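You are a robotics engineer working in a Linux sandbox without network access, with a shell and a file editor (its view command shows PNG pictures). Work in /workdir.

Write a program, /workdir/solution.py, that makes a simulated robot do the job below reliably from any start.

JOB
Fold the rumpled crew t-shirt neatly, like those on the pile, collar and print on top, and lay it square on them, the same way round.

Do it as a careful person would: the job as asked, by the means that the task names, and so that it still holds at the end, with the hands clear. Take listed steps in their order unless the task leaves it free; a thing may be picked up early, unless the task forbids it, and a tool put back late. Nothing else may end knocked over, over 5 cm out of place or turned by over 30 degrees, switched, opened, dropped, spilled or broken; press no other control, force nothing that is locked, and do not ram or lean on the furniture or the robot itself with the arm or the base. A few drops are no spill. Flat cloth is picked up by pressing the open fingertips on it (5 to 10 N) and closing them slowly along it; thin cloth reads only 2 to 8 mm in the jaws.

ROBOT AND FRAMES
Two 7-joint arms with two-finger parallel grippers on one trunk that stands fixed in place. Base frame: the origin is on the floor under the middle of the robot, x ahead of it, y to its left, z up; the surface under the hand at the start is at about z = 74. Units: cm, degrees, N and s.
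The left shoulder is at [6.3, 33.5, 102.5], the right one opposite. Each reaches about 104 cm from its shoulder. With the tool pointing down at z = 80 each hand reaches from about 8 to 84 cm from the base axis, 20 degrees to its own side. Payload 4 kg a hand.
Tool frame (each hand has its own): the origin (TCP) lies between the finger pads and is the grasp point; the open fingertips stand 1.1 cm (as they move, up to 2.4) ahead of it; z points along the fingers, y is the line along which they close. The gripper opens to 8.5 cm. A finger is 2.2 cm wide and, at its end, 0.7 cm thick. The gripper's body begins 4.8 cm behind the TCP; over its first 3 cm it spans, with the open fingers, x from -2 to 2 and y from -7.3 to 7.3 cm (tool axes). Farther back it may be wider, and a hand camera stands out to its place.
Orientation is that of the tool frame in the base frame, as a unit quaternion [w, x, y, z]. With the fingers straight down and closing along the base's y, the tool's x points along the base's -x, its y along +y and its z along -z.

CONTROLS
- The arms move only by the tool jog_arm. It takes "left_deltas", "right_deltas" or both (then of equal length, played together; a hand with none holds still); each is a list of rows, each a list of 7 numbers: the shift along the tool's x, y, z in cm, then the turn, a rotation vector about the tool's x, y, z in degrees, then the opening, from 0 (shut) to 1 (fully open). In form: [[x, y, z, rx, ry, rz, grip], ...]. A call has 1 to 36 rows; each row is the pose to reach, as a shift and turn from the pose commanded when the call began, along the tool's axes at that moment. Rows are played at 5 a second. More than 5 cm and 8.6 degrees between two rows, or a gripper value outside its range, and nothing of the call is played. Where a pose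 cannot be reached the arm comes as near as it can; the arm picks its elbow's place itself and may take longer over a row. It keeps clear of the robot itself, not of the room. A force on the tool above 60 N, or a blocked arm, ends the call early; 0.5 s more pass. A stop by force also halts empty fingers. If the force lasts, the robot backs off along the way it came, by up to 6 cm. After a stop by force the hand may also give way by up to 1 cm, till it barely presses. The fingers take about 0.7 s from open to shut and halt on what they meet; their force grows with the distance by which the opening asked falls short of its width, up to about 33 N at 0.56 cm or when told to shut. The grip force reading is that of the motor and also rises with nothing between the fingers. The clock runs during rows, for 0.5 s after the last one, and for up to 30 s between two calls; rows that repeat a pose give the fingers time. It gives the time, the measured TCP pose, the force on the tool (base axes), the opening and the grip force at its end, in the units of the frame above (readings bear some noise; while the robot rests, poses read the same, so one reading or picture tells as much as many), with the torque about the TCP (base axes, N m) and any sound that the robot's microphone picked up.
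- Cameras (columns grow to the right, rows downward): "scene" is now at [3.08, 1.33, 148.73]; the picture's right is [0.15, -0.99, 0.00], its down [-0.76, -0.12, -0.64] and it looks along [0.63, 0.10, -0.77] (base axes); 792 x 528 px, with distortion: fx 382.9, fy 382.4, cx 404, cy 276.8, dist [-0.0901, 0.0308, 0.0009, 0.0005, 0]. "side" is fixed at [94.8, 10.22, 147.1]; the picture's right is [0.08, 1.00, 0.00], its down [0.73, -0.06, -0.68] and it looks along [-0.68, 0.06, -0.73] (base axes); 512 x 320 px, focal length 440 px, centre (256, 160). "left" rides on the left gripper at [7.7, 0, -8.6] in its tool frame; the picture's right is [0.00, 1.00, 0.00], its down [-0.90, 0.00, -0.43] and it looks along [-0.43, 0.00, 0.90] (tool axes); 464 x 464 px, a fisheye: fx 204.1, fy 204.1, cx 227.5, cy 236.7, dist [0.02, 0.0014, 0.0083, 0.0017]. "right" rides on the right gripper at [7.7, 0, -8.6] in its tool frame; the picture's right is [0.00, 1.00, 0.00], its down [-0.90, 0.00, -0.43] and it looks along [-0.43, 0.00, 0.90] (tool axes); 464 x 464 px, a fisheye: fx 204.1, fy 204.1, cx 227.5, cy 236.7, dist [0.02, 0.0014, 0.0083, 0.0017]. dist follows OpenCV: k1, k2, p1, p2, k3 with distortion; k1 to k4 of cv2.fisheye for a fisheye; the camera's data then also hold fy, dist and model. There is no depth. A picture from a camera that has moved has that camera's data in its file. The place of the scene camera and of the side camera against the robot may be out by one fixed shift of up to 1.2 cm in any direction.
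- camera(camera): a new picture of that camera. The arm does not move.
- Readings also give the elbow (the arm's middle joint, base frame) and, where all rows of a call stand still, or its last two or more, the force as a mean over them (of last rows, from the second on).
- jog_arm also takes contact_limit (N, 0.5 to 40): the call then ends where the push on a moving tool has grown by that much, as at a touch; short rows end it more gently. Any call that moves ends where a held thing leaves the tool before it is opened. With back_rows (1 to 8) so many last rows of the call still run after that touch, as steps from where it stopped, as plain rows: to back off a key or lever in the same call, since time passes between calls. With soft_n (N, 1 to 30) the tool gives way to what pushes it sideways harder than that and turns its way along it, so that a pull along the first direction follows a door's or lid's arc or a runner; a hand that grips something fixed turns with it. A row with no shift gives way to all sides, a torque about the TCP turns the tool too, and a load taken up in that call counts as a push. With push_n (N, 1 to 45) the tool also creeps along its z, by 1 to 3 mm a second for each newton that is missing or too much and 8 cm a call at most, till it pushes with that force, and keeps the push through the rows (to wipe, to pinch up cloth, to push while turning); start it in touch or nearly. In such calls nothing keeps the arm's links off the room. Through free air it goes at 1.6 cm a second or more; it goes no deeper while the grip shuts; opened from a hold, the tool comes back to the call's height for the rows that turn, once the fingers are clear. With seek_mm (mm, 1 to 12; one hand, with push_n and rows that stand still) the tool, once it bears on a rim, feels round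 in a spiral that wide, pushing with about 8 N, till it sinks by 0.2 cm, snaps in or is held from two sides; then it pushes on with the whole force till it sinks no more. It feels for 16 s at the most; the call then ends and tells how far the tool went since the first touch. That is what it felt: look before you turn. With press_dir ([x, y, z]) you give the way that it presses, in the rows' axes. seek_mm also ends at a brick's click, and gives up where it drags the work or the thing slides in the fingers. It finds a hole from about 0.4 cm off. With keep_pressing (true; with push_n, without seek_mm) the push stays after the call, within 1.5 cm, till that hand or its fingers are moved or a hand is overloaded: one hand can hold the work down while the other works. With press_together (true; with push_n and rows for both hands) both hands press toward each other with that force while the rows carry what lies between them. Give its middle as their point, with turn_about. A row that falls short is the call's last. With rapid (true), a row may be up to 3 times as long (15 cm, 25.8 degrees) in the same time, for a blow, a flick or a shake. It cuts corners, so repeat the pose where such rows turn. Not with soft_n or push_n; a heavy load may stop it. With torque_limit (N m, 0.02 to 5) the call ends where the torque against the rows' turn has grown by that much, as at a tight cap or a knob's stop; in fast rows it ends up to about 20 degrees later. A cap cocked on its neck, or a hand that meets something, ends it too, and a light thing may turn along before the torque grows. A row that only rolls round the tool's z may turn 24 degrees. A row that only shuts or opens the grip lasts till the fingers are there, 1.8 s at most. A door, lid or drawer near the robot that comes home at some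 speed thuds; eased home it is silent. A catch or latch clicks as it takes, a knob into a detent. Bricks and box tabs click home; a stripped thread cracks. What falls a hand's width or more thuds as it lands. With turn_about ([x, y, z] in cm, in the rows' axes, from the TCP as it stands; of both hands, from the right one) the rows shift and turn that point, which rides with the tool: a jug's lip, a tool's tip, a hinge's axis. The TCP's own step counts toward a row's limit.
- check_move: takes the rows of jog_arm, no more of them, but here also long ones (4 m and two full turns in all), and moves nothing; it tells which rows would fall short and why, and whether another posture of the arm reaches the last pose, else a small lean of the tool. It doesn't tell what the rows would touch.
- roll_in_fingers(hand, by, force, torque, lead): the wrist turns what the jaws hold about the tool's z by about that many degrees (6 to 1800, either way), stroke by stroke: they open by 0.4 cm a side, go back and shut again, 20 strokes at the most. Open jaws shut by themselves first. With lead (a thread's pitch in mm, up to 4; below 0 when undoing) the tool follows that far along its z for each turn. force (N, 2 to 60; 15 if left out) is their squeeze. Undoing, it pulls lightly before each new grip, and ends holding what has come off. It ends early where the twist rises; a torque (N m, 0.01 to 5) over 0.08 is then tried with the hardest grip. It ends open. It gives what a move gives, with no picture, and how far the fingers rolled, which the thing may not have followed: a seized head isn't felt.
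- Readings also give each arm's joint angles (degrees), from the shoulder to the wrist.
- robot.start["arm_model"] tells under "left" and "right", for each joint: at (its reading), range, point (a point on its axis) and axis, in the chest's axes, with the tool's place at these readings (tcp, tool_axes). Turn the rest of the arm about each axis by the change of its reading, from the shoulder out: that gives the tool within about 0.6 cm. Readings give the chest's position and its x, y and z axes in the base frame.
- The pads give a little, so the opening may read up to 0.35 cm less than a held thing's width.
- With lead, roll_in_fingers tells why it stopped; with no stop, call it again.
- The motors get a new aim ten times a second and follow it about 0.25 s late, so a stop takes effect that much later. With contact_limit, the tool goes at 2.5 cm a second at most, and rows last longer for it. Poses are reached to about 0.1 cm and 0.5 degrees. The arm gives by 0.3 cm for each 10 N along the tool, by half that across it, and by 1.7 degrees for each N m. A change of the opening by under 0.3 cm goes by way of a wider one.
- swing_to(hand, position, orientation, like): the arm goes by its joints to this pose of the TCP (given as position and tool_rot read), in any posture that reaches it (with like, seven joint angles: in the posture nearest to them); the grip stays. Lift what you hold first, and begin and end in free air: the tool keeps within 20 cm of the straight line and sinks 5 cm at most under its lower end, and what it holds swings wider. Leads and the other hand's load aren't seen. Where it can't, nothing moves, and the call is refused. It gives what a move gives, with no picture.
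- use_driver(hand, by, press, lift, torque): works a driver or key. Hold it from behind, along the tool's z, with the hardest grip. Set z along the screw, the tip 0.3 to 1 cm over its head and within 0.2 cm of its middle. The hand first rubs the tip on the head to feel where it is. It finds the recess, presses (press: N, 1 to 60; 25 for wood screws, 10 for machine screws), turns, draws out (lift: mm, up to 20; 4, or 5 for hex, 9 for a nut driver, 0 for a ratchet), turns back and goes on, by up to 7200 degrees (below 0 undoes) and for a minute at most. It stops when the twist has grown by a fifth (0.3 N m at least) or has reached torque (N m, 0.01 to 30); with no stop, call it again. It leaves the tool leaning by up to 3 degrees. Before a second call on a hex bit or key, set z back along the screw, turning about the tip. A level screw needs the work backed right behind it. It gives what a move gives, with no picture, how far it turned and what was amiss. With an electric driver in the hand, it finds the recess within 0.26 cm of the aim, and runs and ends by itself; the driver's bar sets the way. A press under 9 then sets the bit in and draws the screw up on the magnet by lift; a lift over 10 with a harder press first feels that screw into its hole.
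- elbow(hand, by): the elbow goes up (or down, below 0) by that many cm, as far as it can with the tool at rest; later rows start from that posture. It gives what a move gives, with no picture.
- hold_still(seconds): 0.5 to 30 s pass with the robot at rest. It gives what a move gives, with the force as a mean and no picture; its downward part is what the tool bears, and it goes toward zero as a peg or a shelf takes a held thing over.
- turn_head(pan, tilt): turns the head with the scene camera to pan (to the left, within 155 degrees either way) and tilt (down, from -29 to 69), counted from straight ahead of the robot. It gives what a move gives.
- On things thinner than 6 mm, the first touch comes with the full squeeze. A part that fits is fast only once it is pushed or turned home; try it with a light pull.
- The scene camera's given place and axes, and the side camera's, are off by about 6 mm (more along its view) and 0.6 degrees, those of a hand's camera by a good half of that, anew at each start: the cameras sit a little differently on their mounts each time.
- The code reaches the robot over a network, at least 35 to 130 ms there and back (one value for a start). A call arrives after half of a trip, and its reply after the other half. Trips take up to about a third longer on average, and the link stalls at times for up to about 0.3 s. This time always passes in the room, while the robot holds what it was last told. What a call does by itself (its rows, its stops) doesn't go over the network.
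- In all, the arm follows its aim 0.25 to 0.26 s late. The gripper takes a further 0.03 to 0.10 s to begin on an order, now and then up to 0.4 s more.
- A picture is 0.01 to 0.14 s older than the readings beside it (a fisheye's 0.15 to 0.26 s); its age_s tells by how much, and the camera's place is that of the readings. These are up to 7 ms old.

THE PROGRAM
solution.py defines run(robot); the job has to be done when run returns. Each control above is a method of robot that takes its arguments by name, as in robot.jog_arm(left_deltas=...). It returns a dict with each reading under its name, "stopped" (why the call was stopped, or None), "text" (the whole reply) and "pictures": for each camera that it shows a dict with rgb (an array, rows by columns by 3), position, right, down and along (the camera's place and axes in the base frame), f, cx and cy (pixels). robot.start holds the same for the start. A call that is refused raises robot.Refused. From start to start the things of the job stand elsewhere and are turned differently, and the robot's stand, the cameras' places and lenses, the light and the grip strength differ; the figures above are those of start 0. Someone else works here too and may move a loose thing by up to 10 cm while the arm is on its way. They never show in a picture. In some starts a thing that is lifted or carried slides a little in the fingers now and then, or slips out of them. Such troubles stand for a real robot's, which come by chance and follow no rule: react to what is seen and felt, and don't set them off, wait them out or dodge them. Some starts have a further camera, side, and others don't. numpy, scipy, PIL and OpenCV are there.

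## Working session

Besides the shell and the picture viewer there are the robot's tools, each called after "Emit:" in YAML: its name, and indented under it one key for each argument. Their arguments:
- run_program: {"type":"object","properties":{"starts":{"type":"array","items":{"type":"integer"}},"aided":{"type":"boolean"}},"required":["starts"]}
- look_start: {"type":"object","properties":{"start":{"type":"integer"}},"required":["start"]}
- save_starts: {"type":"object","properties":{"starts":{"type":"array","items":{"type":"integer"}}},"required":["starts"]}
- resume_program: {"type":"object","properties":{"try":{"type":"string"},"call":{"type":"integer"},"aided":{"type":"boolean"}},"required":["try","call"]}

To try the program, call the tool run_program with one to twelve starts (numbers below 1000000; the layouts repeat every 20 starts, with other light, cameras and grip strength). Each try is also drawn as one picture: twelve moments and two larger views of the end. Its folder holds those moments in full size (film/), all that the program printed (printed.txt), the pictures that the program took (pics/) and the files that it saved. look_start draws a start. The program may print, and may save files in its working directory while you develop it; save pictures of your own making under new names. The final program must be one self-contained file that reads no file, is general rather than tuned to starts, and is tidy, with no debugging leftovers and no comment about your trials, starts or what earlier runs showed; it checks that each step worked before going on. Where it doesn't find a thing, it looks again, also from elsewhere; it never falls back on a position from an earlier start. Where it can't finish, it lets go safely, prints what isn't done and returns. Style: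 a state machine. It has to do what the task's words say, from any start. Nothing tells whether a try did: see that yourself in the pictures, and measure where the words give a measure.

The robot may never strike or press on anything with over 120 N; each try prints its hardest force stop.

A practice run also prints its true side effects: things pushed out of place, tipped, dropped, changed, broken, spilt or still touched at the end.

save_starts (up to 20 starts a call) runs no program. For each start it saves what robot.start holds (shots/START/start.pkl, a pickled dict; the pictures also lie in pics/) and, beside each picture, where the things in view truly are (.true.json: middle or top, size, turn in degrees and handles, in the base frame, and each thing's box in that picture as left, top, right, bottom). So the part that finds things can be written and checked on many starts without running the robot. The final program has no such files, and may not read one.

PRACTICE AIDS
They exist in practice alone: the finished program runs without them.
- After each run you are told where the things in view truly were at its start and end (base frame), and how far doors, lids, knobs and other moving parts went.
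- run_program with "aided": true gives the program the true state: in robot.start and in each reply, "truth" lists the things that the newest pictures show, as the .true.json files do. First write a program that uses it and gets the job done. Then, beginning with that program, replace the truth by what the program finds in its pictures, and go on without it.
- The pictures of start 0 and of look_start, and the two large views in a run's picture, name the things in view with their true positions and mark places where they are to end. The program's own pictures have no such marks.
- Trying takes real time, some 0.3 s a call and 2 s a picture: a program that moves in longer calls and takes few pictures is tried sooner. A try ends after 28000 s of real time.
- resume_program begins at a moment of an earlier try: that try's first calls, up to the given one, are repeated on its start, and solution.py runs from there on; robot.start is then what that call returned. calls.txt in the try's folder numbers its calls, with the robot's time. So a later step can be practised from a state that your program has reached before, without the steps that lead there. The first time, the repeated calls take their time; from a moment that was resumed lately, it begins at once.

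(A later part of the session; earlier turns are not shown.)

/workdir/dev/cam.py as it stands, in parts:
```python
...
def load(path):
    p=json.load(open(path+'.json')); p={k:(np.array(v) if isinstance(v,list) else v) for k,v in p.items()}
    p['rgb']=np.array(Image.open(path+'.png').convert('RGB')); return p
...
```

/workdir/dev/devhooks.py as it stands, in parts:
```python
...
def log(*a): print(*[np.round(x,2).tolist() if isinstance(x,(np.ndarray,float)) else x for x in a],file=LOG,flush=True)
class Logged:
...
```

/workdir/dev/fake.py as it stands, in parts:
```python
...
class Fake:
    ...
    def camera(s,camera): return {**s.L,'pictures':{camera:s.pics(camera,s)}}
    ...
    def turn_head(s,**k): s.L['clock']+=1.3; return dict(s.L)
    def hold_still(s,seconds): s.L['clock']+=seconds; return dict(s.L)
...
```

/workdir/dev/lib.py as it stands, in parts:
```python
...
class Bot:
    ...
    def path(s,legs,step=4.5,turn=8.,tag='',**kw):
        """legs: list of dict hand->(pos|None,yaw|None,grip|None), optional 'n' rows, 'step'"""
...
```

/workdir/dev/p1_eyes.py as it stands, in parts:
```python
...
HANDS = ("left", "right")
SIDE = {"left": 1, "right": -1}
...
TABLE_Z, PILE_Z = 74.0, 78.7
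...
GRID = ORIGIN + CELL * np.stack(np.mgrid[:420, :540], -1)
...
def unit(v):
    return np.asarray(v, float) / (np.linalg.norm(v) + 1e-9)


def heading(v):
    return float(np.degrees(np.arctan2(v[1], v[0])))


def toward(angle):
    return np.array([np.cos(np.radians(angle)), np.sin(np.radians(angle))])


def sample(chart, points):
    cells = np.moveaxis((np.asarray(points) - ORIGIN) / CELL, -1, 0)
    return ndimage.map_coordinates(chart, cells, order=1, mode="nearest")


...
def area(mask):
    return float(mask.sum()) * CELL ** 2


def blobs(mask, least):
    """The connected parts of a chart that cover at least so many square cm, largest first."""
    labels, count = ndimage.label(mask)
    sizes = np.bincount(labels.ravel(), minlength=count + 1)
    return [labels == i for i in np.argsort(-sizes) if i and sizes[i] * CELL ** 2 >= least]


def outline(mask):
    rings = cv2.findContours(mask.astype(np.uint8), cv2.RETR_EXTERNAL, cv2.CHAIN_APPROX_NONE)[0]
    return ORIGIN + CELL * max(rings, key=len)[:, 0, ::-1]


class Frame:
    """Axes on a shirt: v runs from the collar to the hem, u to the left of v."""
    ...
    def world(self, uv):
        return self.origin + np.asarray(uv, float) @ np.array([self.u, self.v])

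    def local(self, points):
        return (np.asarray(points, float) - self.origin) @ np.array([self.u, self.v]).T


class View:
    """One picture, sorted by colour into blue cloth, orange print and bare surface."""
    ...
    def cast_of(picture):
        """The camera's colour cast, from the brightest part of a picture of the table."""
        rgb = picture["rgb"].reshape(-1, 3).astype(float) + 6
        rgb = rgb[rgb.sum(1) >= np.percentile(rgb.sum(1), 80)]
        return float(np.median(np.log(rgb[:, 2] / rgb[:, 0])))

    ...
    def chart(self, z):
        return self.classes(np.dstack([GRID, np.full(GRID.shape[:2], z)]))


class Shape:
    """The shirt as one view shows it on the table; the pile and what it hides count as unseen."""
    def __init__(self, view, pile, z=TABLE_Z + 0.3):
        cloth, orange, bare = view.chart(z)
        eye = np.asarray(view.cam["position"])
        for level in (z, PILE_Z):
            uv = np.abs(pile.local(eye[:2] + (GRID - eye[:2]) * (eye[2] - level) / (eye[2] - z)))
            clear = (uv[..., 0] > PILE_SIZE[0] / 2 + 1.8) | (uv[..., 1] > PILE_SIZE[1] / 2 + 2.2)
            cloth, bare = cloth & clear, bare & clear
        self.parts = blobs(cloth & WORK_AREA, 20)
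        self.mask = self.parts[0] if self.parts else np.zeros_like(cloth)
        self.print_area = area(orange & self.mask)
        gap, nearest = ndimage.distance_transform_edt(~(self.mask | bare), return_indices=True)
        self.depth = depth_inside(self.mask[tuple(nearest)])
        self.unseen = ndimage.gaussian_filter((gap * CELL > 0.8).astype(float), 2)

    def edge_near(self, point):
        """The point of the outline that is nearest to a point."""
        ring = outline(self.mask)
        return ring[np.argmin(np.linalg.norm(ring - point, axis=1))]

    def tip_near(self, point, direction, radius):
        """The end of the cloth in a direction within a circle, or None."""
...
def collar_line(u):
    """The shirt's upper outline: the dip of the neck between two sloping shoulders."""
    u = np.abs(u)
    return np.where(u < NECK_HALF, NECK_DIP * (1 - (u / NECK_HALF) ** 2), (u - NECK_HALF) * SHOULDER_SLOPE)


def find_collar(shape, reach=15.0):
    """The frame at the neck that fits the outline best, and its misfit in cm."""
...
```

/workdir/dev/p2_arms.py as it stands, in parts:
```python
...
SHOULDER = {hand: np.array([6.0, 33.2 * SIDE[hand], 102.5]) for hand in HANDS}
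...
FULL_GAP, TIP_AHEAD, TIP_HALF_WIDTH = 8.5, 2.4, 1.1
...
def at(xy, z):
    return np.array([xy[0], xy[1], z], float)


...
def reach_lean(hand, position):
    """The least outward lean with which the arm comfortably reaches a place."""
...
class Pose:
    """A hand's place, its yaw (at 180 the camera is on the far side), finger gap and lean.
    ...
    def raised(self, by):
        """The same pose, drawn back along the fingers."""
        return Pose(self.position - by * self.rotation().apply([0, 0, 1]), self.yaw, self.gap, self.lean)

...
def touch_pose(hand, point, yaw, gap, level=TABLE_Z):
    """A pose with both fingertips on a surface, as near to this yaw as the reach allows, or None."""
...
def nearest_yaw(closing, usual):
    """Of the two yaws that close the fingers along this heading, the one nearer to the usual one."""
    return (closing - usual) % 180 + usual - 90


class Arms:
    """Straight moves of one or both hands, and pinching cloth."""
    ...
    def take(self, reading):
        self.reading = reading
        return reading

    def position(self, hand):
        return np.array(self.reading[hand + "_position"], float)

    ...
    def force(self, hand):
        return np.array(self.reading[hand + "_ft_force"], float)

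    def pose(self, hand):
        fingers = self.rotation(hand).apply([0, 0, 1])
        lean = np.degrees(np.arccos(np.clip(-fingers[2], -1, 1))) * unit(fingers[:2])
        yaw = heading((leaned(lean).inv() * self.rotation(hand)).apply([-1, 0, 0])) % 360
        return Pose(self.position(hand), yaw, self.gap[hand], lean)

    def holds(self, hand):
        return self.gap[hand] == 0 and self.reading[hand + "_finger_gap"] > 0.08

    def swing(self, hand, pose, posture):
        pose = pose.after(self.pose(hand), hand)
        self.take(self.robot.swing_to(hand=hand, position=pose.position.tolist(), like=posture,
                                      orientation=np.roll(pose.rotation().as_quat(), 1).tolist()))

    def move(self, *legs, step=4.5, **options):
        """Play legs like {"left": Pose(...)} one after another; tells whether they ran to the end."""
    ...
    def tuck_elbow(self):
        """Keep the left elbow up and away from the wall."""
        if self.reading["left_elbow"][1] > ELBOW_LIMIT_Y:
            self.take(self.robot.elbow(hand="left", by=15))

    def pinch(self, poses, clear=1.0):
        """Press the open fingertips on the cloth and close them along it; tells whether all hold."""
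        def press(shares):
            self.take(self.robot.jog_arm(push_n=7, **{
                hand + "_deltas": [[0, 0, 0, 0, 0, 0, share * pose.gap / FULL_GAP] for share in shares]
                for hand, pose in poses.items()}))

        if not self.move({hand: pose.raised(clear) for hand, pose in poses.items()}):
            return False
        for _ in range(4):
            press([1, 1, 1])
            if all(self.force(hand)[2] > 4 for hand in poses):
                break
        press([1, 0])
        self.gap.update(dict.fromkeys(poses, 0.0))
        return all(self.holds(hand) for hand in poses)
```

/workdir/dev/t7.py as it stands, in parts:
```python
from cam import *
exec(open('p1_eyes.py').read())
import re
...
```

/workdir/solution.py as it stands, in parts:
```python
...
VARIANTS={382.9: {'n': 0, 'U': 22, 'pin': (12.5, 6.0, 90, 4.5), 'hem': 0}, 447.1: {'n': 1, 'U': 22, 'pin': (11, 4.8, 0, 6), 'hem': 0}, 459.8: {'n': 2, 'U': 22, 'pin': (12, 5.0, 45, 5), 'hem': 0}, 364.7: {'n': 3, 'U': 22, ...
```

View /tmp/b.png

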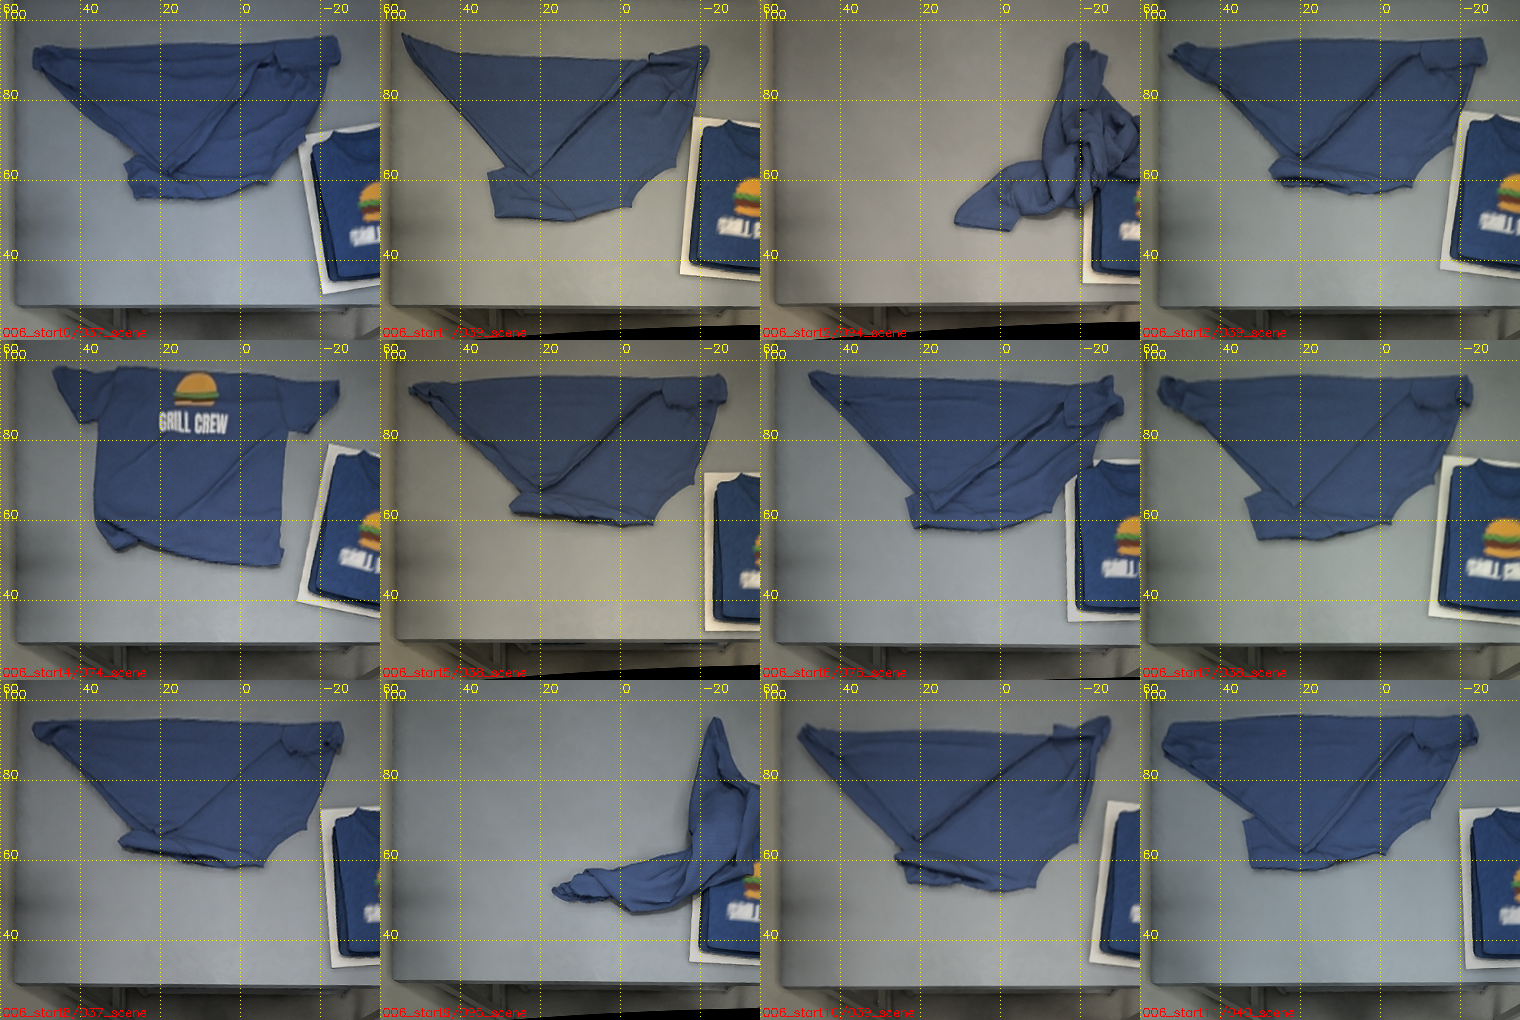

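View /tmp/a.png

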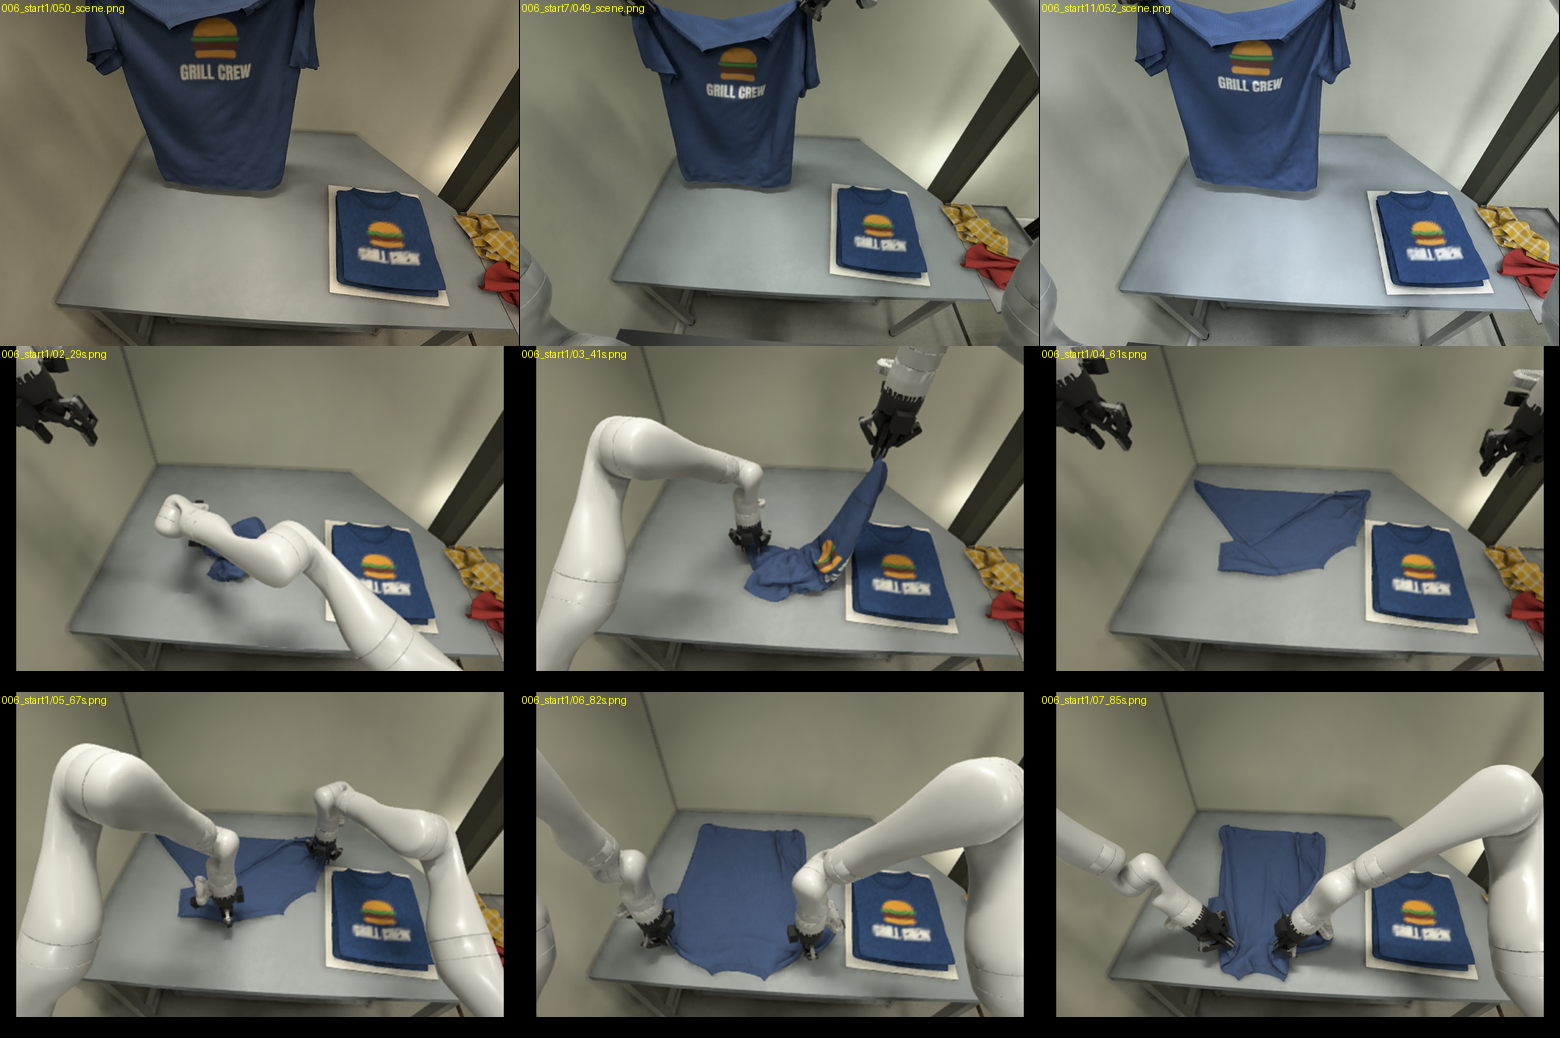

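```bash
cd /workdir; python3 -c "
import pickle;s=pickle.load(open('shots/0/start.pkl','rb'))
for h in('left','right'): print(s['arm_model'][h]['range'])"
for n in 1 7 11; do grep -B1 "open 0.8\|open 0.78" runs/006_start$n/log.txt | cut -c1-330; done; grep -B1 "open 0.1[23] top 140" runs/006_start11/log.txt | cut -c1-330; for n in 0 3 5 8 10 11 1 7; do grep -h "^span\|^pair\|^shift" runs/006_start$n/log.txt | tr '\n' ';' | cut -c1-420; echo; done; sed -n 1,60p runs/006_start11/log.txt | grep -v own | cut -c1-250
```

```text
[[-175.0, 175.0], [-126.0, 126.0], [-175.0, 175.0], [2.0, 145.0], [-175.0, 175.0], [-117.0, 117.0], [-175.0, 175.0]]
[[-175.0, 175.0], [-126.0, 126.0], [-175.0, 175.0], [2.0, 145.0], [-175.0, 175.0], [-117.0, 117.0], [-175.0, 175.0]]
#40 jog_a t=82.2 real=929 _run_module_as_main | l [41.0, 36.2, 77.6] F[-0.1, 0.2, 0.3] gap 0.23 q[-4, 33, 1, 124, -2, 22, -67] | r [40.8, -4.7, 77.3] F[0.0, -0.4, -0.3] gap 0.27 q[27, 42, -16, 105, 19, 35, -131] ey=35  
      own [[96.8, 36.5, 74.2], [96.8, 0.5, 75.0], [48.9, -12.2, 74.1], [48.3, 37.6, 74.1]] neck [34.4, 14.1, 74.2] open 0.82 top 77.6
#40 jog_a t=80.0 real=923 _run_module_as_main | l [41.0, 34.6, 77.6] F[0.1, 0.1, -0.2] gap 0.28 q[-1, 33, 2, 124, -3, 22, -69] | r [40.6, -2.4, 77.6] F[-0.4, 0.4, -0.7] gap 0.27 q[36, 41, -7, 102, 8, 36, -124] ey=34  
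      own [[91.8, 42.8, 74.3], [98.0, 4.1, 74.2], [49.8, -3.2, 74.1], [48.2, 39.8, 74.1]] neck [34.3, 14.2, 74.2] open 0.78 top 78.1
#42 jog_a t=91.7 real=1067 _run_module_as_main | l [41.0, 37.1, 77.3] F[-0.5, -0.4, -0.1] gap 0.27 q[-4, 33, 3, 124, -5, 22, -62] | r [41.0, -4.8, 77.2] F[-0.2, -0.3, 0.5] gap 0.24 q[32, 41, -9, 105, 11, 33, -124] ey=35  
      own [[98.6, 42.9, 74.7], [91.2, -2.2, 74.7], [48.7, -6.8, 74.8], [47.5, 37.9, 74.1]] neck [34.2, 14.8, 74.2] open 0.85 top 77.1
#40 jog_a t=85.6 real=964 _run_module_as_main | l [68.3, 36.8, 140.5] F[0.7, -0.6, -0.6] gap 0.27 q[2, 15, 11, 43, -5, 69, -84] | r [68.5, -4.7, 140.1] F[0.3, 0.8, -0.6] gap 0.28 q[20, 20, -7, 43, 4, 58, -116] ey=33  
      own [[73.0, 43.6, 81.2], [66.3, -1.1, 79.9], [67.7, -5.2, 125.3], [68.7, 37.9, 130.1]] neck [65.3, 15.3, 130.9] open 0.13 top 140.4
span 76.5 3.2;

span 76.68 2.3;shift [1.53, 2.46] rms 2.16 151;shift [-0.06, 0.71] rms 2.17 209;pair False [([55.7, 10.5, 76.4], 289), ([84.1, -21.5, 76.6], 161)];

span 76.5 2.2;

span 74.54 2.2;shift [1.7, 6.19] rms 1.65 154;shift [1.37, 0.58] rms 3.1 197;pair False [([55.4, 12.7, 76.4], 284), ([86.4, -22.5, 76.6], 156)];

span 76.27 3.6;shift [0.53, 2.96] rms 1.93 173;shift [2.15, 1.2] rms 2.19 172;pair False [([50.9, 7.9, 76.4], 289), ([79.9, -21.2, 76.6], 161)];

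span 75.83 3.3;shift [-0.05, 0.24] rms 3.02 167;shift [-0.4, -0.5] rms 3.29 227;pair True [([58.8, 15.1, 76.4], 283), ([85.0, -18.8, 76.6], 155)];shift [-0.27, -1.54] rms 1.02 119;shift [7.83, -0.9] rms 2.91 176;pair True [([78.6, 38.5, 76.5], 180), ([78.6, -0.8, 76.6], 180)];shift [-0.13, -0.95] rms 0.25 139;shift [0.22, -1.3] rms 0.3 137;pair True [([40.4, 25.1, 76.4], 180), ([40.7, 4.7, 76.4], 180)];

span 74.59 3.55;shift [0.42, -0.21] rms 2.54 163;shift [9.86, -3.56] rms 2.52 161;pair True [([50.8, 13.3, 76.4], 286), ([78.7, -18.5, 76.6], 158)];shift [0.22, -1.59] rms 4.86 162;shift [1.28, -1.07] rms 4.25 159;pair True [([38.0, 25.4, 76.4], 270), ([39.1, 3.9, 76.4], 90)];

span 76.5 4.5;shift [-1.64, 6.46] rms 2.36 166;shift [-1.46, -0.94] rms 3.63 238;pair True [([56.3, 11.3, 76.4], 287), ([81.0, -18.2, 76.6], 159)];shift [0.33, -1.86] rms 0.2 129;shift [0.27, -2.02] rms 0.25 122;pair False [([39.3, 26.6, 76.4], 180), ([39.3, 1.5, 76.4], 180)];

{'n': 11, 'U': 22, 'pin': (10, 7.5, 90, 3.5), 'hem': 1}
#1 swing t=9.0 real=7 swing<_run_module_as_main | l [48.0, 40.0, 124.0] F[0.7, -0.4, -0.4] gap 8.53 q[-13, 5, -3, 67, 0, 91, 9] | r [45.1, -9.0, 112.5] F[-0.1, 1.2, -0.1] gap 8.49 q[20, 21, -17, 66, 6, 92, 143] ey=34  
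#2 swing t=16.9 real=14 swing<_run_module_as_main | l [48.0, 40.0, 124.0] F[-0.6, -0.2, 0.9] gap 8.53 q[-12, 5, -3, 67, 0, 91, 9] | r [50.0, -37.0, 120.0] F[0.0, 0.3, -0.3] gap 8.49 q[-18, 11, -17, 67, 4, 91, 1] ey=35  
#3 turn_ t=18.1 real=16 _run_module_as_main | l [48.0, 40.0, 124.0] F[-0.5, -0.6, 0.6] gap 8.53 q[-12, 5, -3, 67, 0, 91, 9] | r [50.0, -37.0, 120.0] F[-0.8, 0.0, -0.9] gap 8.49 q[-18, 11, -17, 67, 4, 91, 1] ey=35  
#4 cam right find_pile
pile 53.2 -37.29 34.45 27.02 183.01
#5 cam scene stage1
#6 cam left stage1
#7 cam right stage1
heap [57.35, 15.5] [51.25, 1.75]
#8 jog_a t=23.0 real=28 hover<pinch_tip<stage1 | l [48.0, 40.0, 124.0] F[-0.1, 0.9, -0.8] gap 8.53 q[-12, 5, -3, 67, 0, 91, 9] | r [51.2, 1.6, 91.5] F[1.0, -0.1, 0.0] gap 4.0 q[28, 42, -18, 69, 13, 69, -70] ey=35  
#9 cam right shape<pinch_tip<stage1
tip [51.25, 1.75] [51.34, 0.68]
#10 jog_a t=25.4 real=54 pinch<pinch_tip<stage1 | l [48.0, 40.0, 124.0] F[-0.6, 0.2, 0.3] gap 8.53 q[-12, 5, -3, 67, 0, 91, 9] | r [52.1, 2.1, 77.6] F[0.5, 0.0, -0.2] gap 4.0 q[28, 53, -16, 75, 16, 52, -72] ey=34  
#11 jog_a t=26.6 real=77 press<pinch<pinch_tip<stage1 | l [48.0, 40.0, 124.0] F[-0.5, -0.5, -0.6] gap 8.53 q[-12, 5, -3, 67, 0, 91, 9] | r [52.2, 2.2, 76.8] F[-1.0, -0.1, 2.5] gap 4.03 q[28, 54, -16, 75, 16, 51, -72] ey=34  
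#12 jog_a t=27.8 real=100 press<pinch<pinch_tip<stage1 | l [48.0, 40.0, 124.0] F[0.3, -0.3, -0.8] gap 8.53 q[-12, 5, -3, 67, 0, 91, 9] | r [52.2, 2.3, 76.6] F[-0.2, 0.6, 5.9] gap 4.03 q[28, 54, -16, 76, 16, 51, -72] ey=35  
#13 jog_a t=33.6 real=201 press<pinch<pinch_tip<stage1 | l [48.0, 40.0, 124.0] F[0.1, -1.1, 0.2] gap 8.53 q[-12, 5, -3, 67, 0, 91, 9] | r [52.2, 2.4, 76.8] F[0.7, 1.3, 7.1] gap 0.48 q[29, 54, -15, 75, 16, 51, -72] ey=35  
#14 jog_a t=40.0 real=364 stage1 | l [48.1, 40.0, 124.0] F[-0.1, -0.7, -0.2] gap 3.99 q[-12, 5, -3, 67, 0, 91, 9] | r [55.8, -18.3, 118.6] F[0.1, -0.6, -1.9] gap 0.42 q[5, 24, -21, 51, 9, 95, -22] ey=35  
#15 cam scene shape<stage1
#16 jog_a t=43.5 real=437 hover<pinch_tip<stage1 | l [52.9, 17.9, 91.5] F[-0.3, -0.4, -1.0] gap 3.99 q[10, 32, -11, 88, 7, 60, -28] | r [55.8, -18.2, 118.6] F[0.0, 0.1, -1.0] gap 0.42 q[5, 24, -21, 51, 9, 95, -22] ey=29  
#17 cam left shape<pinch_tip<stage1
tip [53.25, 17.75] [52.68, 16.37]
#18 jog_a t=45.1 real=474 pinch<pinch_tip<stage1 | l [52.8, 15.1, 77.4] F[-0.4, -0.1, -0.1] gap 3.99 q[15, 45, -8, 94, 9, 40, -33] | r [55.7, -18.2, 118.6] F[0.1, -0.2, -0.6] gap 0.42 q[5, 24, -21, 51, 9, 95, -22] ey=26  
#19 jog_a t=46.3 real=500 press<pinch<pinch_tip<stage1 | l [52.8, 15.0, 76.9] F[-1.5, 0.8, 3.9] gap 3.99 q[15, 45, -8, 94, 9, 39, -33] | r [55.7, -18.2, 118.6] F[-1.1, 0.2, -0.9] gap 0.42 q[5, 24, -21, 51, 9, 95, -22] ey=25  
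#20 jog_a t=47.5 real=523 press<pinch<pinch_tip<stage1 | l [52.8, 15.0, 76.9] F[0.3, 0.7, 5.4] gap 3.99 q[15, 45, -8, 94, 9, 39, -33] | r [55.7, -18.2, 118.6] F[0.5, -0.6, -0.5] gap 0.42 q[5, 24, -21, 51, 9, 95, -22] ey=25  
#21 jog_a t=49.0 real=551 press<pinch<pinch_tip<stage1 | l [53.0, 15.0, 77.0] F[0.2, 1.0, 6.7] gap 0.27 q[15, 45, -8, 94, 9, 39, -33] | r [55.7, -18.2, 118.6] F[0.0, -0.6, -0.7] gap 0.42 q[5, 24, -21, 51, 9, 95, -22] ey=26  
#22 jog_a t=53.0 real=617 stage1 | l [54.1, 40.5, 125.8] F[-0.5, -0.1, -0.7] gap 0.27 q[-12, 13, -6, 54, 2, 93, 7] | r [54.3, -12.6, 125.9] F[0.0, 0.0, -0.6] gap 0.42 q[11, 21, -22, 45, 10, 96, -28] ey=36  
#23 jog_a t=54.1 real=630 stage1 | l [54.0, 43.5, 126.2] F[0.1, 0.8, -0.5] gap 0.27 q[-15, 14, -4, 53, 1, 93, 11] | r [53.8, -15.6, 126.1] F[-0.3, -0.2, -0.2] gap 0.42 q[7, 17, -21, 50, 8, 94, -24] ey=36  
#24 jog_a t=55.1 real=643 stage1 | l [53.9, 45.1, 125.8] F[0.6, -0.7, -0.3] gap 0.27 q[-17, 14, -4, 54, 1, 92, 13] | r [54.0, -20.3, 126.2] F[-0.3, 0.4, -0.9] gap 0.42 q[1, 15, -20, 51, 7, 94, -19] ey=36  
#25 jog_a t=56.0 real=654 stage1 | l [54.0, 45.0, 126.0] F[-0.1, -1.7, -0.5] gap 0.27 q[-17, 14, -4, 52, 1, 94, 13] | r [53.8, -23.8, 125.8] F[-0.3, 0.3, -0.5] gap 0.42 q[-1, 13, -19, 55, 6, 92, -14] ey=37  
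#26 jog_a t=56.8 real=665 stage1 | l [54.0, 44.9, 126.0] F[-0.5, -2.0, -1.1] gap 0.27 q[-16, 14, -4, 53, 1, 93, 13] | r [54.2, -27.4, 126.1] F[-0.9, 2.0, -0.3] gap 0.42 q[-5, 14, -18, 53, 5, 94, -9] ey=36  
#27 jog_a t=57.7 real=678 stage1 | l [54.1, 45.0, 125.9] F[0.7, -2.9, -1.1] gap 0.27 q[-17, 14, -4, 53, 1, 93, 13] | r [53.9, -30.6, 126.0] F[0.5, 3.7, -0.3] gap 0.42 q[-8, 12, -16, 56, 5, 92, -6] ey=37  
span 75.83 3.3
#28 jog_a t=61.7 real=756 stage1 | l [89.7, 50.2, 77.5] F[0.4, -2.2, 0.0] gap 0.27 q[-12, 70, -1, 43, 1, 32, 11] | r [90.0, -24.8, 77.4] F[0.1, 1.8, 0.0] gap 0.42 q[1, 71, -13, 42, 19, 36, -14] ey=42  
#29 jog_a t=64.7 real=796 release<stage1 | l [83.3, 49.0, 87.4] F[-0.4, 0.5, 0.3] gap 4.99 q[-12, 53, -1, 63, 2, 29, 10] | r [84.2, -25.3, 87.7] F[-0.3, 0.3, -0.3] gap 5.03 q[0, 55, -13, 59, 18, 36, -16] ey=41  
#30 jog_a t=68.5 real=799 park<stage1 | l [48.1, 39.7, 124.3] F[0.4, 0.8, 1.3] gap 4.99 q[-13, 5, -5, 66, 0, 91, 8] | r [49.8, -36.9, 120.0] F[0.0, -0.2, 0.2] gap 5.03 q[-20, 11, -20, 67, 4, 91, 1] ey=34  
#31 cam scene shape
collar [65.89, -7.02] 38.99 0.28 orange 0.0 area 2089.94
#32 jog_a t=73.2 real=806 hover<pinch_pair | l [58.7, 15.3, 91.3] F[-0.4, -1.1, -0.4] gap 3.51 q[23, 39, 8, 74, -5, 66, -117] | r [79.3, -15.8, 90.1] F[0.5, -0.3, 0.4] gap 3.5 q[18, 56, -6, 48, 27, 59, -57] ey=23  
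#33 cam left shape<shift<pinch_pair
shift [-0.05, 0.24] rms 3.02 167
```

```bash
cd /workdir/dev; python3 - <<'E'
s=open('p1_eyes.py').read()
s=s.replace("""        self.print_area = area(orange & self.mask)
""","""        self.print = orange & self.mask
        self.edge = GRID[self.mask & ndimage.binary_dilation(bare, iterations=2)]
""")
s=s.replace('''    def edge_near(self, point):
        """The point of the outline that is nearest to a point."""
        ring = outline(self.mask)
        return ring[np.argmin(np.linalg.norm(ring - point, axis=1))]

''','')
open('p1_eyes.py','w').write(s)
E
cat > e5.py <<'E'

PARK={'left':Pose((48,40,124),180),'right':Pose((50,-37,120),180)}
POST={'left':[-12,8,-3,68,0,100,0],'right':[-25,15,-20,70,5,95,0]}
INWARD={'left':270,'right':90}
def tips_at(h,p,yaw,extra=(0,0)):
    return Pose(np.array(p,float),yaw,None,reach_lean(h,p)+extra).raised(TIP_AHEAD)
class Bar:
    """Two hands that hold one line of the cloth."""
    def __init__(s,arms,yaws=None,slack=0.):
        s.a=arms; tips={h:arms.pose(h).raised(-TIP_AHEAD).position for h in HANDS}
        d=tips['left']-tips['right']; s.span=np.linalg.norm(d)-slack; s.angle=heading(d)-90
        if s.angle<-180: s.angle+=360
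        s.centre=(tips['left']+tips['right'])/2
        s.yaws=yaws or {h:arms.pose(h).yaw-s.angle for h in HANDS}
    def leg(s,xy,z,angle,tilt=0):
        return {h:tips_at(h,at(np.array(xy)+SIDE[h]*s.span/2*toward(angle+90),z),s.yaws[h]+angle,tilt*toward(angle)) for h in HANDS}
    def carry(s,xy,z,angle,**k):
        n=int(abs(angle-s.angle)/20)+1; c=at(xy,z)
        legs=[s.leg((p:=s.centre+t*(c-s.centre))[:2],p[2],s.angle+t*(angle-s.angle)) for t in np.arange(1,n+1)/n]
        s.centre,s.angle=c,angle
        return s.a.move(*legs,**k)
    def lift(s,z): return s.carry(s.centre[:2],z,s.angle)
    def lay(s,origin,level,path,**k):
        legs=[s.leg(origin+p[0]*toward(s.angle),level+p[1],s.angle,*p[2:]) for p in path]
        s.centre=at(origin+path[-1][0]*toward(s.angle),level+path[-1][1])
        return s.a.move(*legs,**k)
class Exp:
    def __init__(s,robot,V):
        s.robot=robot; s.a=Arms(robot); s.V=V
        s.cast={c:View.cast_of(p) for c,p in robot.start['pictures'].items()}
    def look(s,c='scene'):
        return View(s.robot.camera(camera=c)['pictures'][c],s.cast[c])
    def snap(s,*cams):
        for c in cams:
            if c in s.cast: s.look(c)
    def shape(s,c='scene',z=TABLE_Z+.3): return Shape(s.look(c),s.pile,z)
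    def find_pile(s):
        cloth,orange,_=s.look('right').chart(PILE_Z)
        m=max(blobs(cloth,600),key=lambda b:(b&orange).sum())
        (cx,cy),(w,h),ang=cv2.minAreaRect(outline(m).astype('f4'))
        if h>w: w,h,ang=h,w,ang+90
        s.pile=Frame((cx,cy),(ang-90)%180+90); log('pile',cx,cy,w,h,s.pile.angle)
    def hover(s,poses,by=15):
        s.a.move({h:p.raised(by) for h,p in poses.items()}); s.a.tuck_elbow()
    def shift(s,h,far,xy,radius=16):
        P=s.shape(h).edge
        P=P[(np.linalg.norm(P-xy,axis=1)<radius)&(sample(far.unseen,P)<.3)]
        if len(P)<20: log('no edge'); return np.zeros(2)
        fit=optimize.least_squares(lambda d:np.r_[sample(far.depth,P-d)-.15,d*.5],np.zeros(2)+.01,loss='soft_l1',f_scale=.4)
        log('shift',fit.x,'rms',np.sqrt(np.mean(fit.fun[:-2]**2)),len(P)); return fit.x if np.linalg.norm(fit.x)<3.5 else np.zeros(2)
    def pinch_tip(s,h,p,d,inset,gap=4.):
        yaw=nearest_yaw(heading(d),180+heading(p-SHOULDER[h][:2]))
        s.hover({h:touch_pose(h,p,yaw,gap)})
        q=s.shape(h,TABLE_Z+1).tip_near(p,d,5); log('tip',p,q)
        return s.a.pinch({h:touch_pose(h,q-inset*d,yaw,gap)})
    def pinch_pair(s,far,T,gap,force=7):
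        s.hover({h:touch_pose(h,p,yaw,gap) for h,(p,yaw) in T.items()})
        poses={h:touch_pose(h,p+s.shift(h,far,p),yaw,gap) for h,(p,yaw) in T.items()}
        ok=s.a.pinch(poses,force); log('pair',ok,[(p.position.round(1).tolist(),round(p.yaw),p.lean.round().tolist()) for p in poses.values()]); return ok
    def release(s,hands,gap=4):
        a=s.a; a.move(*[{h:Pose(gap=gap) for h in hands}]*2,{h:Pose(a.pose(h).raised(12).position,lean=a.pose(h).lean) for h in hands})
    def park(s):
        s.a.move(PARK); s.a.tuck_elbow()
    def stage1(s):
        a=s.a
        views=[s.look(c) for c in('scene',*HANDS)]
        low,high=(np.all([Shape(v,s.pile,TABLE_Z+z).mask for v in views],0) for z in(.3,7))
        c=GRID[high if area(high)>30 else low].mean(0); P=GRID[low]; p=P[np.argmax(np.linalg.norm(P-c,axis=1))]; d=unit(p-c); log('heap',c,p)
        h,o='left','right'
        if not s.pinch_tip(h,p,d,1.5): return log('first pinch missed')
        a.move({h:Pose(at(a.position(h),95))},{h:Pose((52,12,150),160),o:Pose(gap=4)},{h:Pose((60,43,119),180)})
        sh=s.shape(); d=np.array([0,-1.]); P=GRID[np.any(sh.parts,axis=0)&(GRID[...,0]<76)]; p=P[np.argmax(P@d)]
        d=unit(unit(p-P[np.linalg.norm(P-p,axis=1)<6].mean(0))+d)
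        if not s.pinch_tip(o,p,d,1.2): return log('second pinch missed')
        span=np.linalg.norm(a.position(h)-a.position(o))
        def line(span,x=46,z=126): return {h:Pose((x,min(12,45-span/2)+SIDE[h]*span/2,z),180) for h in HANDS}
        a.move({o:Pose(at(a.position(o),90))},line(span))
        def pull(): return (a.force('right')[1]-a.force('left')[1])/2
        while pull()<2.2 and span<78 and a.holds('left') and a.holds('right'):
            span+=np.clip(66-span,3.5,6); a.move(line(span))
        log('span',span,pull())
        span-=max(0,pull()-1.2)*.8
        a.tuck_elbow(); s.snap('scene')
        a.move(line(span,40,124),line(span,82,85),line(span,88,77.5))
        s.release(HANDS,5); s.park(); return True
    def extent(s,sh,F,u):
        P=F.local(GRID[sh.mask]); P=P[np.abs(P[:,0]-u)<1]; return P[:,1].min(),P[:,1].max()
    def work(s):
        a=s.a; V=s.V
        for h in HANDS: a.swing(h,PARK[h],POST[h])
        a.take(s.robot.turn_head(pan=3,tilt=46))
        s.find_pile()
        if not s.stage1(): return
        sh=s.shape(); F,e=find_collar(sh); log('collar',F.origin,F.angle,e,'orange',area(sh.print),'area',area(sh.mask))
        if e>.48: return
        U=V['U']; T={}
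        for h in HANDS:
            n=F.angle-SIDE[h]*26
            T[h]=(F.world([SIDE[h]*U,collar_line(U)])+1.2*toward(n),INWARD[h]+n)
        if not s.pinch_pair(sh,T,3.5): return
        B=Bar(a,dict(left=260,right=100),V.get('slack',0.5))
        B.lift(98)
        (s.J if V['m']=='J' else s.L)(B)
        s.snap('scene','side','right')
    def J(s,B):
        a=s.a; V=s.V; al=V.get('al',40); C=np.array([57,17.])
        B.carry((56,14),137,0); B.carry(C-22*toward(al),137,al); s.snap('scene')
        B.lay(C,TABLE_Z,[(-17,55),(7,45),(17,29)],step=3.5); s.snap('scene','side')
        B.lay(C,TABLE_Z,[(15,26),(-7,5),(-9,1.5)],step=3)
        s.release(HANDS,3.5); s.park(); s.snap('side','left')
        sh=s.shape(); F,e=find_collar(sh); log('collar2',F.origin,F.angle,e)
        N=Frame(C-17.5*toward(al),al)
        if e>.5 or np.linalg.norm(F.origin-N.origin)>6: F=N; log('nominal')
        u=-V['u']; v0,v1=s.extent(sh,F,u); log('extent',v0,v1,s.extent(sh,F,0))
        va,vb=V['va'],v1-V['vb']
        if not s.pinch_pair(sh,{'left':(F.world([u,vb]),F.angle),'right':(F.world([u,va]),F.angle+12)},V['gap'],V['N']): log('line missed')
        B=Bar(a,dict(left=90,right=95),0.); B.lift(96); s.snap('scene'); B.carry((58,12),128,10); s.snap('scene','side')
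        O=s.pile.world([0,(va+vb)/2-v1/2]); ang=s.pile.angle-90
        B.carry((54,-4),131,70); B.carry(O+9*toward(ang),PILE_Z+52,ang); a.take(s.robot.hold_still(seconds=1.)); s.snap('scene','side')
        B.lay(O,PILE_Z,[(7,47),(-14,29)],step=3); s.snap('scene','side')
        t=V['tilt']
        B.lay(O,PILE_Z,[(-12,26),(10,7,t),(13.5,2.5,t)],step=3); s.snap('scene','side')
        s.release(HANDS,3.5); a.move({h:Pose(at(a.position(h),108)) for h in HANDS}); a.move({'left':PARK['left']}); s.park()
    def L(s,B):
        a=s.a; V=s.V; al=6; N=Frame((32,11),al)
        B.carry((66,14),138,0); B.carry(N.world([0,55]),137,al); s.snap('scene')
        B.lay(N.origin,TABLE_Z,[(54,56),(12,11),(8,6),(8,1.3)],step=4)
        s.release(HANDS,3.5); s.park(); s.snap('side','left')
        sh=s.shape(); F,e=find_collar(sh); log('collar2',F.origin,F.angle,e)
        if e>.5 or np.linalg.norm(F.origin-N.origin)>6: F=N; log('nominal')
        u=V['u']; v0,v1=s.extent(sh,F,u); log('extent',v0,v1,s.extent(sh,F,0))
        va,vb=V['va'],v1-V['vb']
        while touch_pose('left',F.world([u,vb+2]),180,4) is None: vb-=1
        if not s.pinch_pair(sh,{'left':(F.world([u,vb]),F.angle+180),'right':(F.world([u,va]),F.angle+180)},V['gap'],V['N']): log('line missed')
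        B=Bar(a,dict(left=270,right=270),-.5); B.lift(96); ang=-15; O=np.array([58,17.])
        B.carry(O,126,-50); B.carry(O-9*toward(ang),TABLE_Z+53,ang); s.snap('scene','side')
        B.lay(O,TABLE_Z,[(-7,48),(15,29)],step=3); s.snap('scene','side')
        t=-V['tilt']
        B.lay(O,TABLE_Z,[(13,26),(-10,7,t),(-13.5,1.8,t)],step=3)
        s.release(HANDS,3.5); s.park(); s.snap('side','left')
        N=Frame(O-(va+vb)/2*toward(ang+90),ang+90)
        sh=s.shape(); F,e=find_collar(sh,11); log('collar3',F.origin,F.angle,e,N.origin)
        if e>.5 or np.linalg.norm(F.origin-N.origin)>6: F=N; log('nominal')
        pu,pv=V['pin']
        if not s.pinch_pair(sh,{h:(F.world([-SIDE[h]*pu,pv]),INWARD[h]+F.angle-180-SIDE[h]*20) for h in HANDS},4.,V['N']): log('pins missed')
        B=Bar(a,dict(left=255,right=105),0.); B.lift(98); ang=s.pile.angle-180; O=s.pile.origin
        B.carry((60,4),143,-20); s.snap('scene','side')
        B.carry(O+12*toward(ang),PILE_Z+65,ang,step=3.5); a.take(s.robot.hold_still(seconds=1.)); s.snap('scene','side')
        B.lay(O,PILE_Z,[(12,60),(-19,31)],step=3); s.snap('side')
        B.lay(O,PILE_Z,[(-17,27),(9,6),(17.5-pv,2.5)],step=3)
        s.release(HANDS,3.5); s.park()
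def run(robot):
    V=VARIANTS.get(robot.start['pictures']['scene']['f']); log(V)
    try: Exp(Logged(robot),V).work()
    except Exception: log(traceback.format_exc()); print('crash')
E
python3 - <<'E'
s=open('/workdir/dev/p2_arms.py').read()
s=s.replace("def pinch(self, poses, clear=1.0):","def pinch(self, poses, force=7, clear=1.0):").replace("push_n=7,","push_n=force,").replace("[2] > 4 for","[2] > 0.6 * force for")
open('/workdir/dev/p2_arms.py','w').write(s)
E
cat > mk5.py <<'E'
import pickle
V={}
J=lambda **k:{**dict(m='J',U=22,u=13.5,va=8,vb=2.5,gap=4.5,N=9,tilt=-20),**k}
L=lambda **k:{**dict(m='L',U=22,u=14,va=5.5,vb=3,gap=4,N=9,tilt=-20,pin=(11,4.5)),**k}
spec={0:J(),1:J(),2:J(gap=6),3:J(tilt=0),4:J(va=6.5,vb=4),5:J(gap=3,U=23),6:J(U=20,tilt=-30),7:L(),8:L(tilt=0),9:L(),10:L(gap=5.5,U=23),11:L(pin=(12,5.5),tilt=-30)}
for n,v in spec.items():
    f=pickle.load(open(f'../shots/{n}/start.pkl','rb'))['pictures']['scene']['f']; assert f not in V
    V[f]=dict(n=n,**v)
open('../solution.py','w').write(''.join(open(x).read() for x in('p1_eyes.py','p2_arms.py','devhooks.py','e5.py'))+f'\nVARIANTS={V}\n')
E
python3 mk5.py; cat cam.py
```

```text
import numpy as np, cv2, json, pickle
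from PIL import Image
def load(path):
    p=json.load(open(path+'.json')); p={k:(np.array(v) if isinstance(v,list) else v) for k,v in p.items()}
    p['rgb']=np.array(Image.open(path+'.png').convert('RGB')); return p
def project(p,P):
    P=np.asarray(P,float); d=P-p['position']
    x=d@p['right']; y=d@p['down']; z=d@p['along']
    f=p['f']; fy=p.get('fy',f); m=p.get('model')
    if m=='fisheye':
        r=np.hypot(x,y)+1e-9; th=np.arctan2(r,z); k=p['dist']; t2=th*th
        td=th*(1+t2*(k[0]+t2*(k[1]+t2*(k[2]+t2*k[3]))))
        u=x/r*td; v=y/r*td; ok=td*f<226
    else:
        ok=z>1; z=np.maximum(z,1); u=x/z; v=y/z
        if m=='radial':
            k=p['dist']; r2=u*u+v*v; g=1+r2*(k[0]+r2*(k[1]+r2*k[4])); ok&=r2<3
            u,v=u*g+2*k[2]*u*v+k[3]*(r2+2*u*u), v*g+k[2]*(r2+2*v*v)+2*k[3]*u*v
    return np.stack([u*f+p['cx'],v*fy+p['cy']],-1),ok
def top(p,z=74.,x0=20,x1=125,y0=-85,y1=70,s=6):
    X=x1-(np.arange(int((x1-x0)*s))+.5)/s; Y=y1-(np.arange(int((y1-y0)*s))+.5)/s
    P=np.stack(np.broadcast_arrays(X[:,None],Y[None,:],z),-1)
    uv,ok=project(p,P); uv[~ok]=-10
    return cv2.remap(p['rgb'],uv[...,0].astype('f4'),uv[...,1].astype('f4'),cv2.INTER_CUBIC)
def grid(im,x0=20,x1=125,y0=-85,y1=70,s=6,step=10):
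    im=im.copy()
    for x in range(-200,200,step):
        r=int((x1-x)*s)
        if 0<=r<im.shape[0]:
            im[r,::4]=(255,255,0); cv2.putText(im,str(x),(2,r-2),0,.4,(255,255,0),1)
        c=int((y1-x)*s)
        if 0<=c<im.shape[1]:
            im[::4,c]=(255,255,0); cv2.putText(im,str(x),(c+2,12),0,.4,(255,255,0),1)
    return im
```

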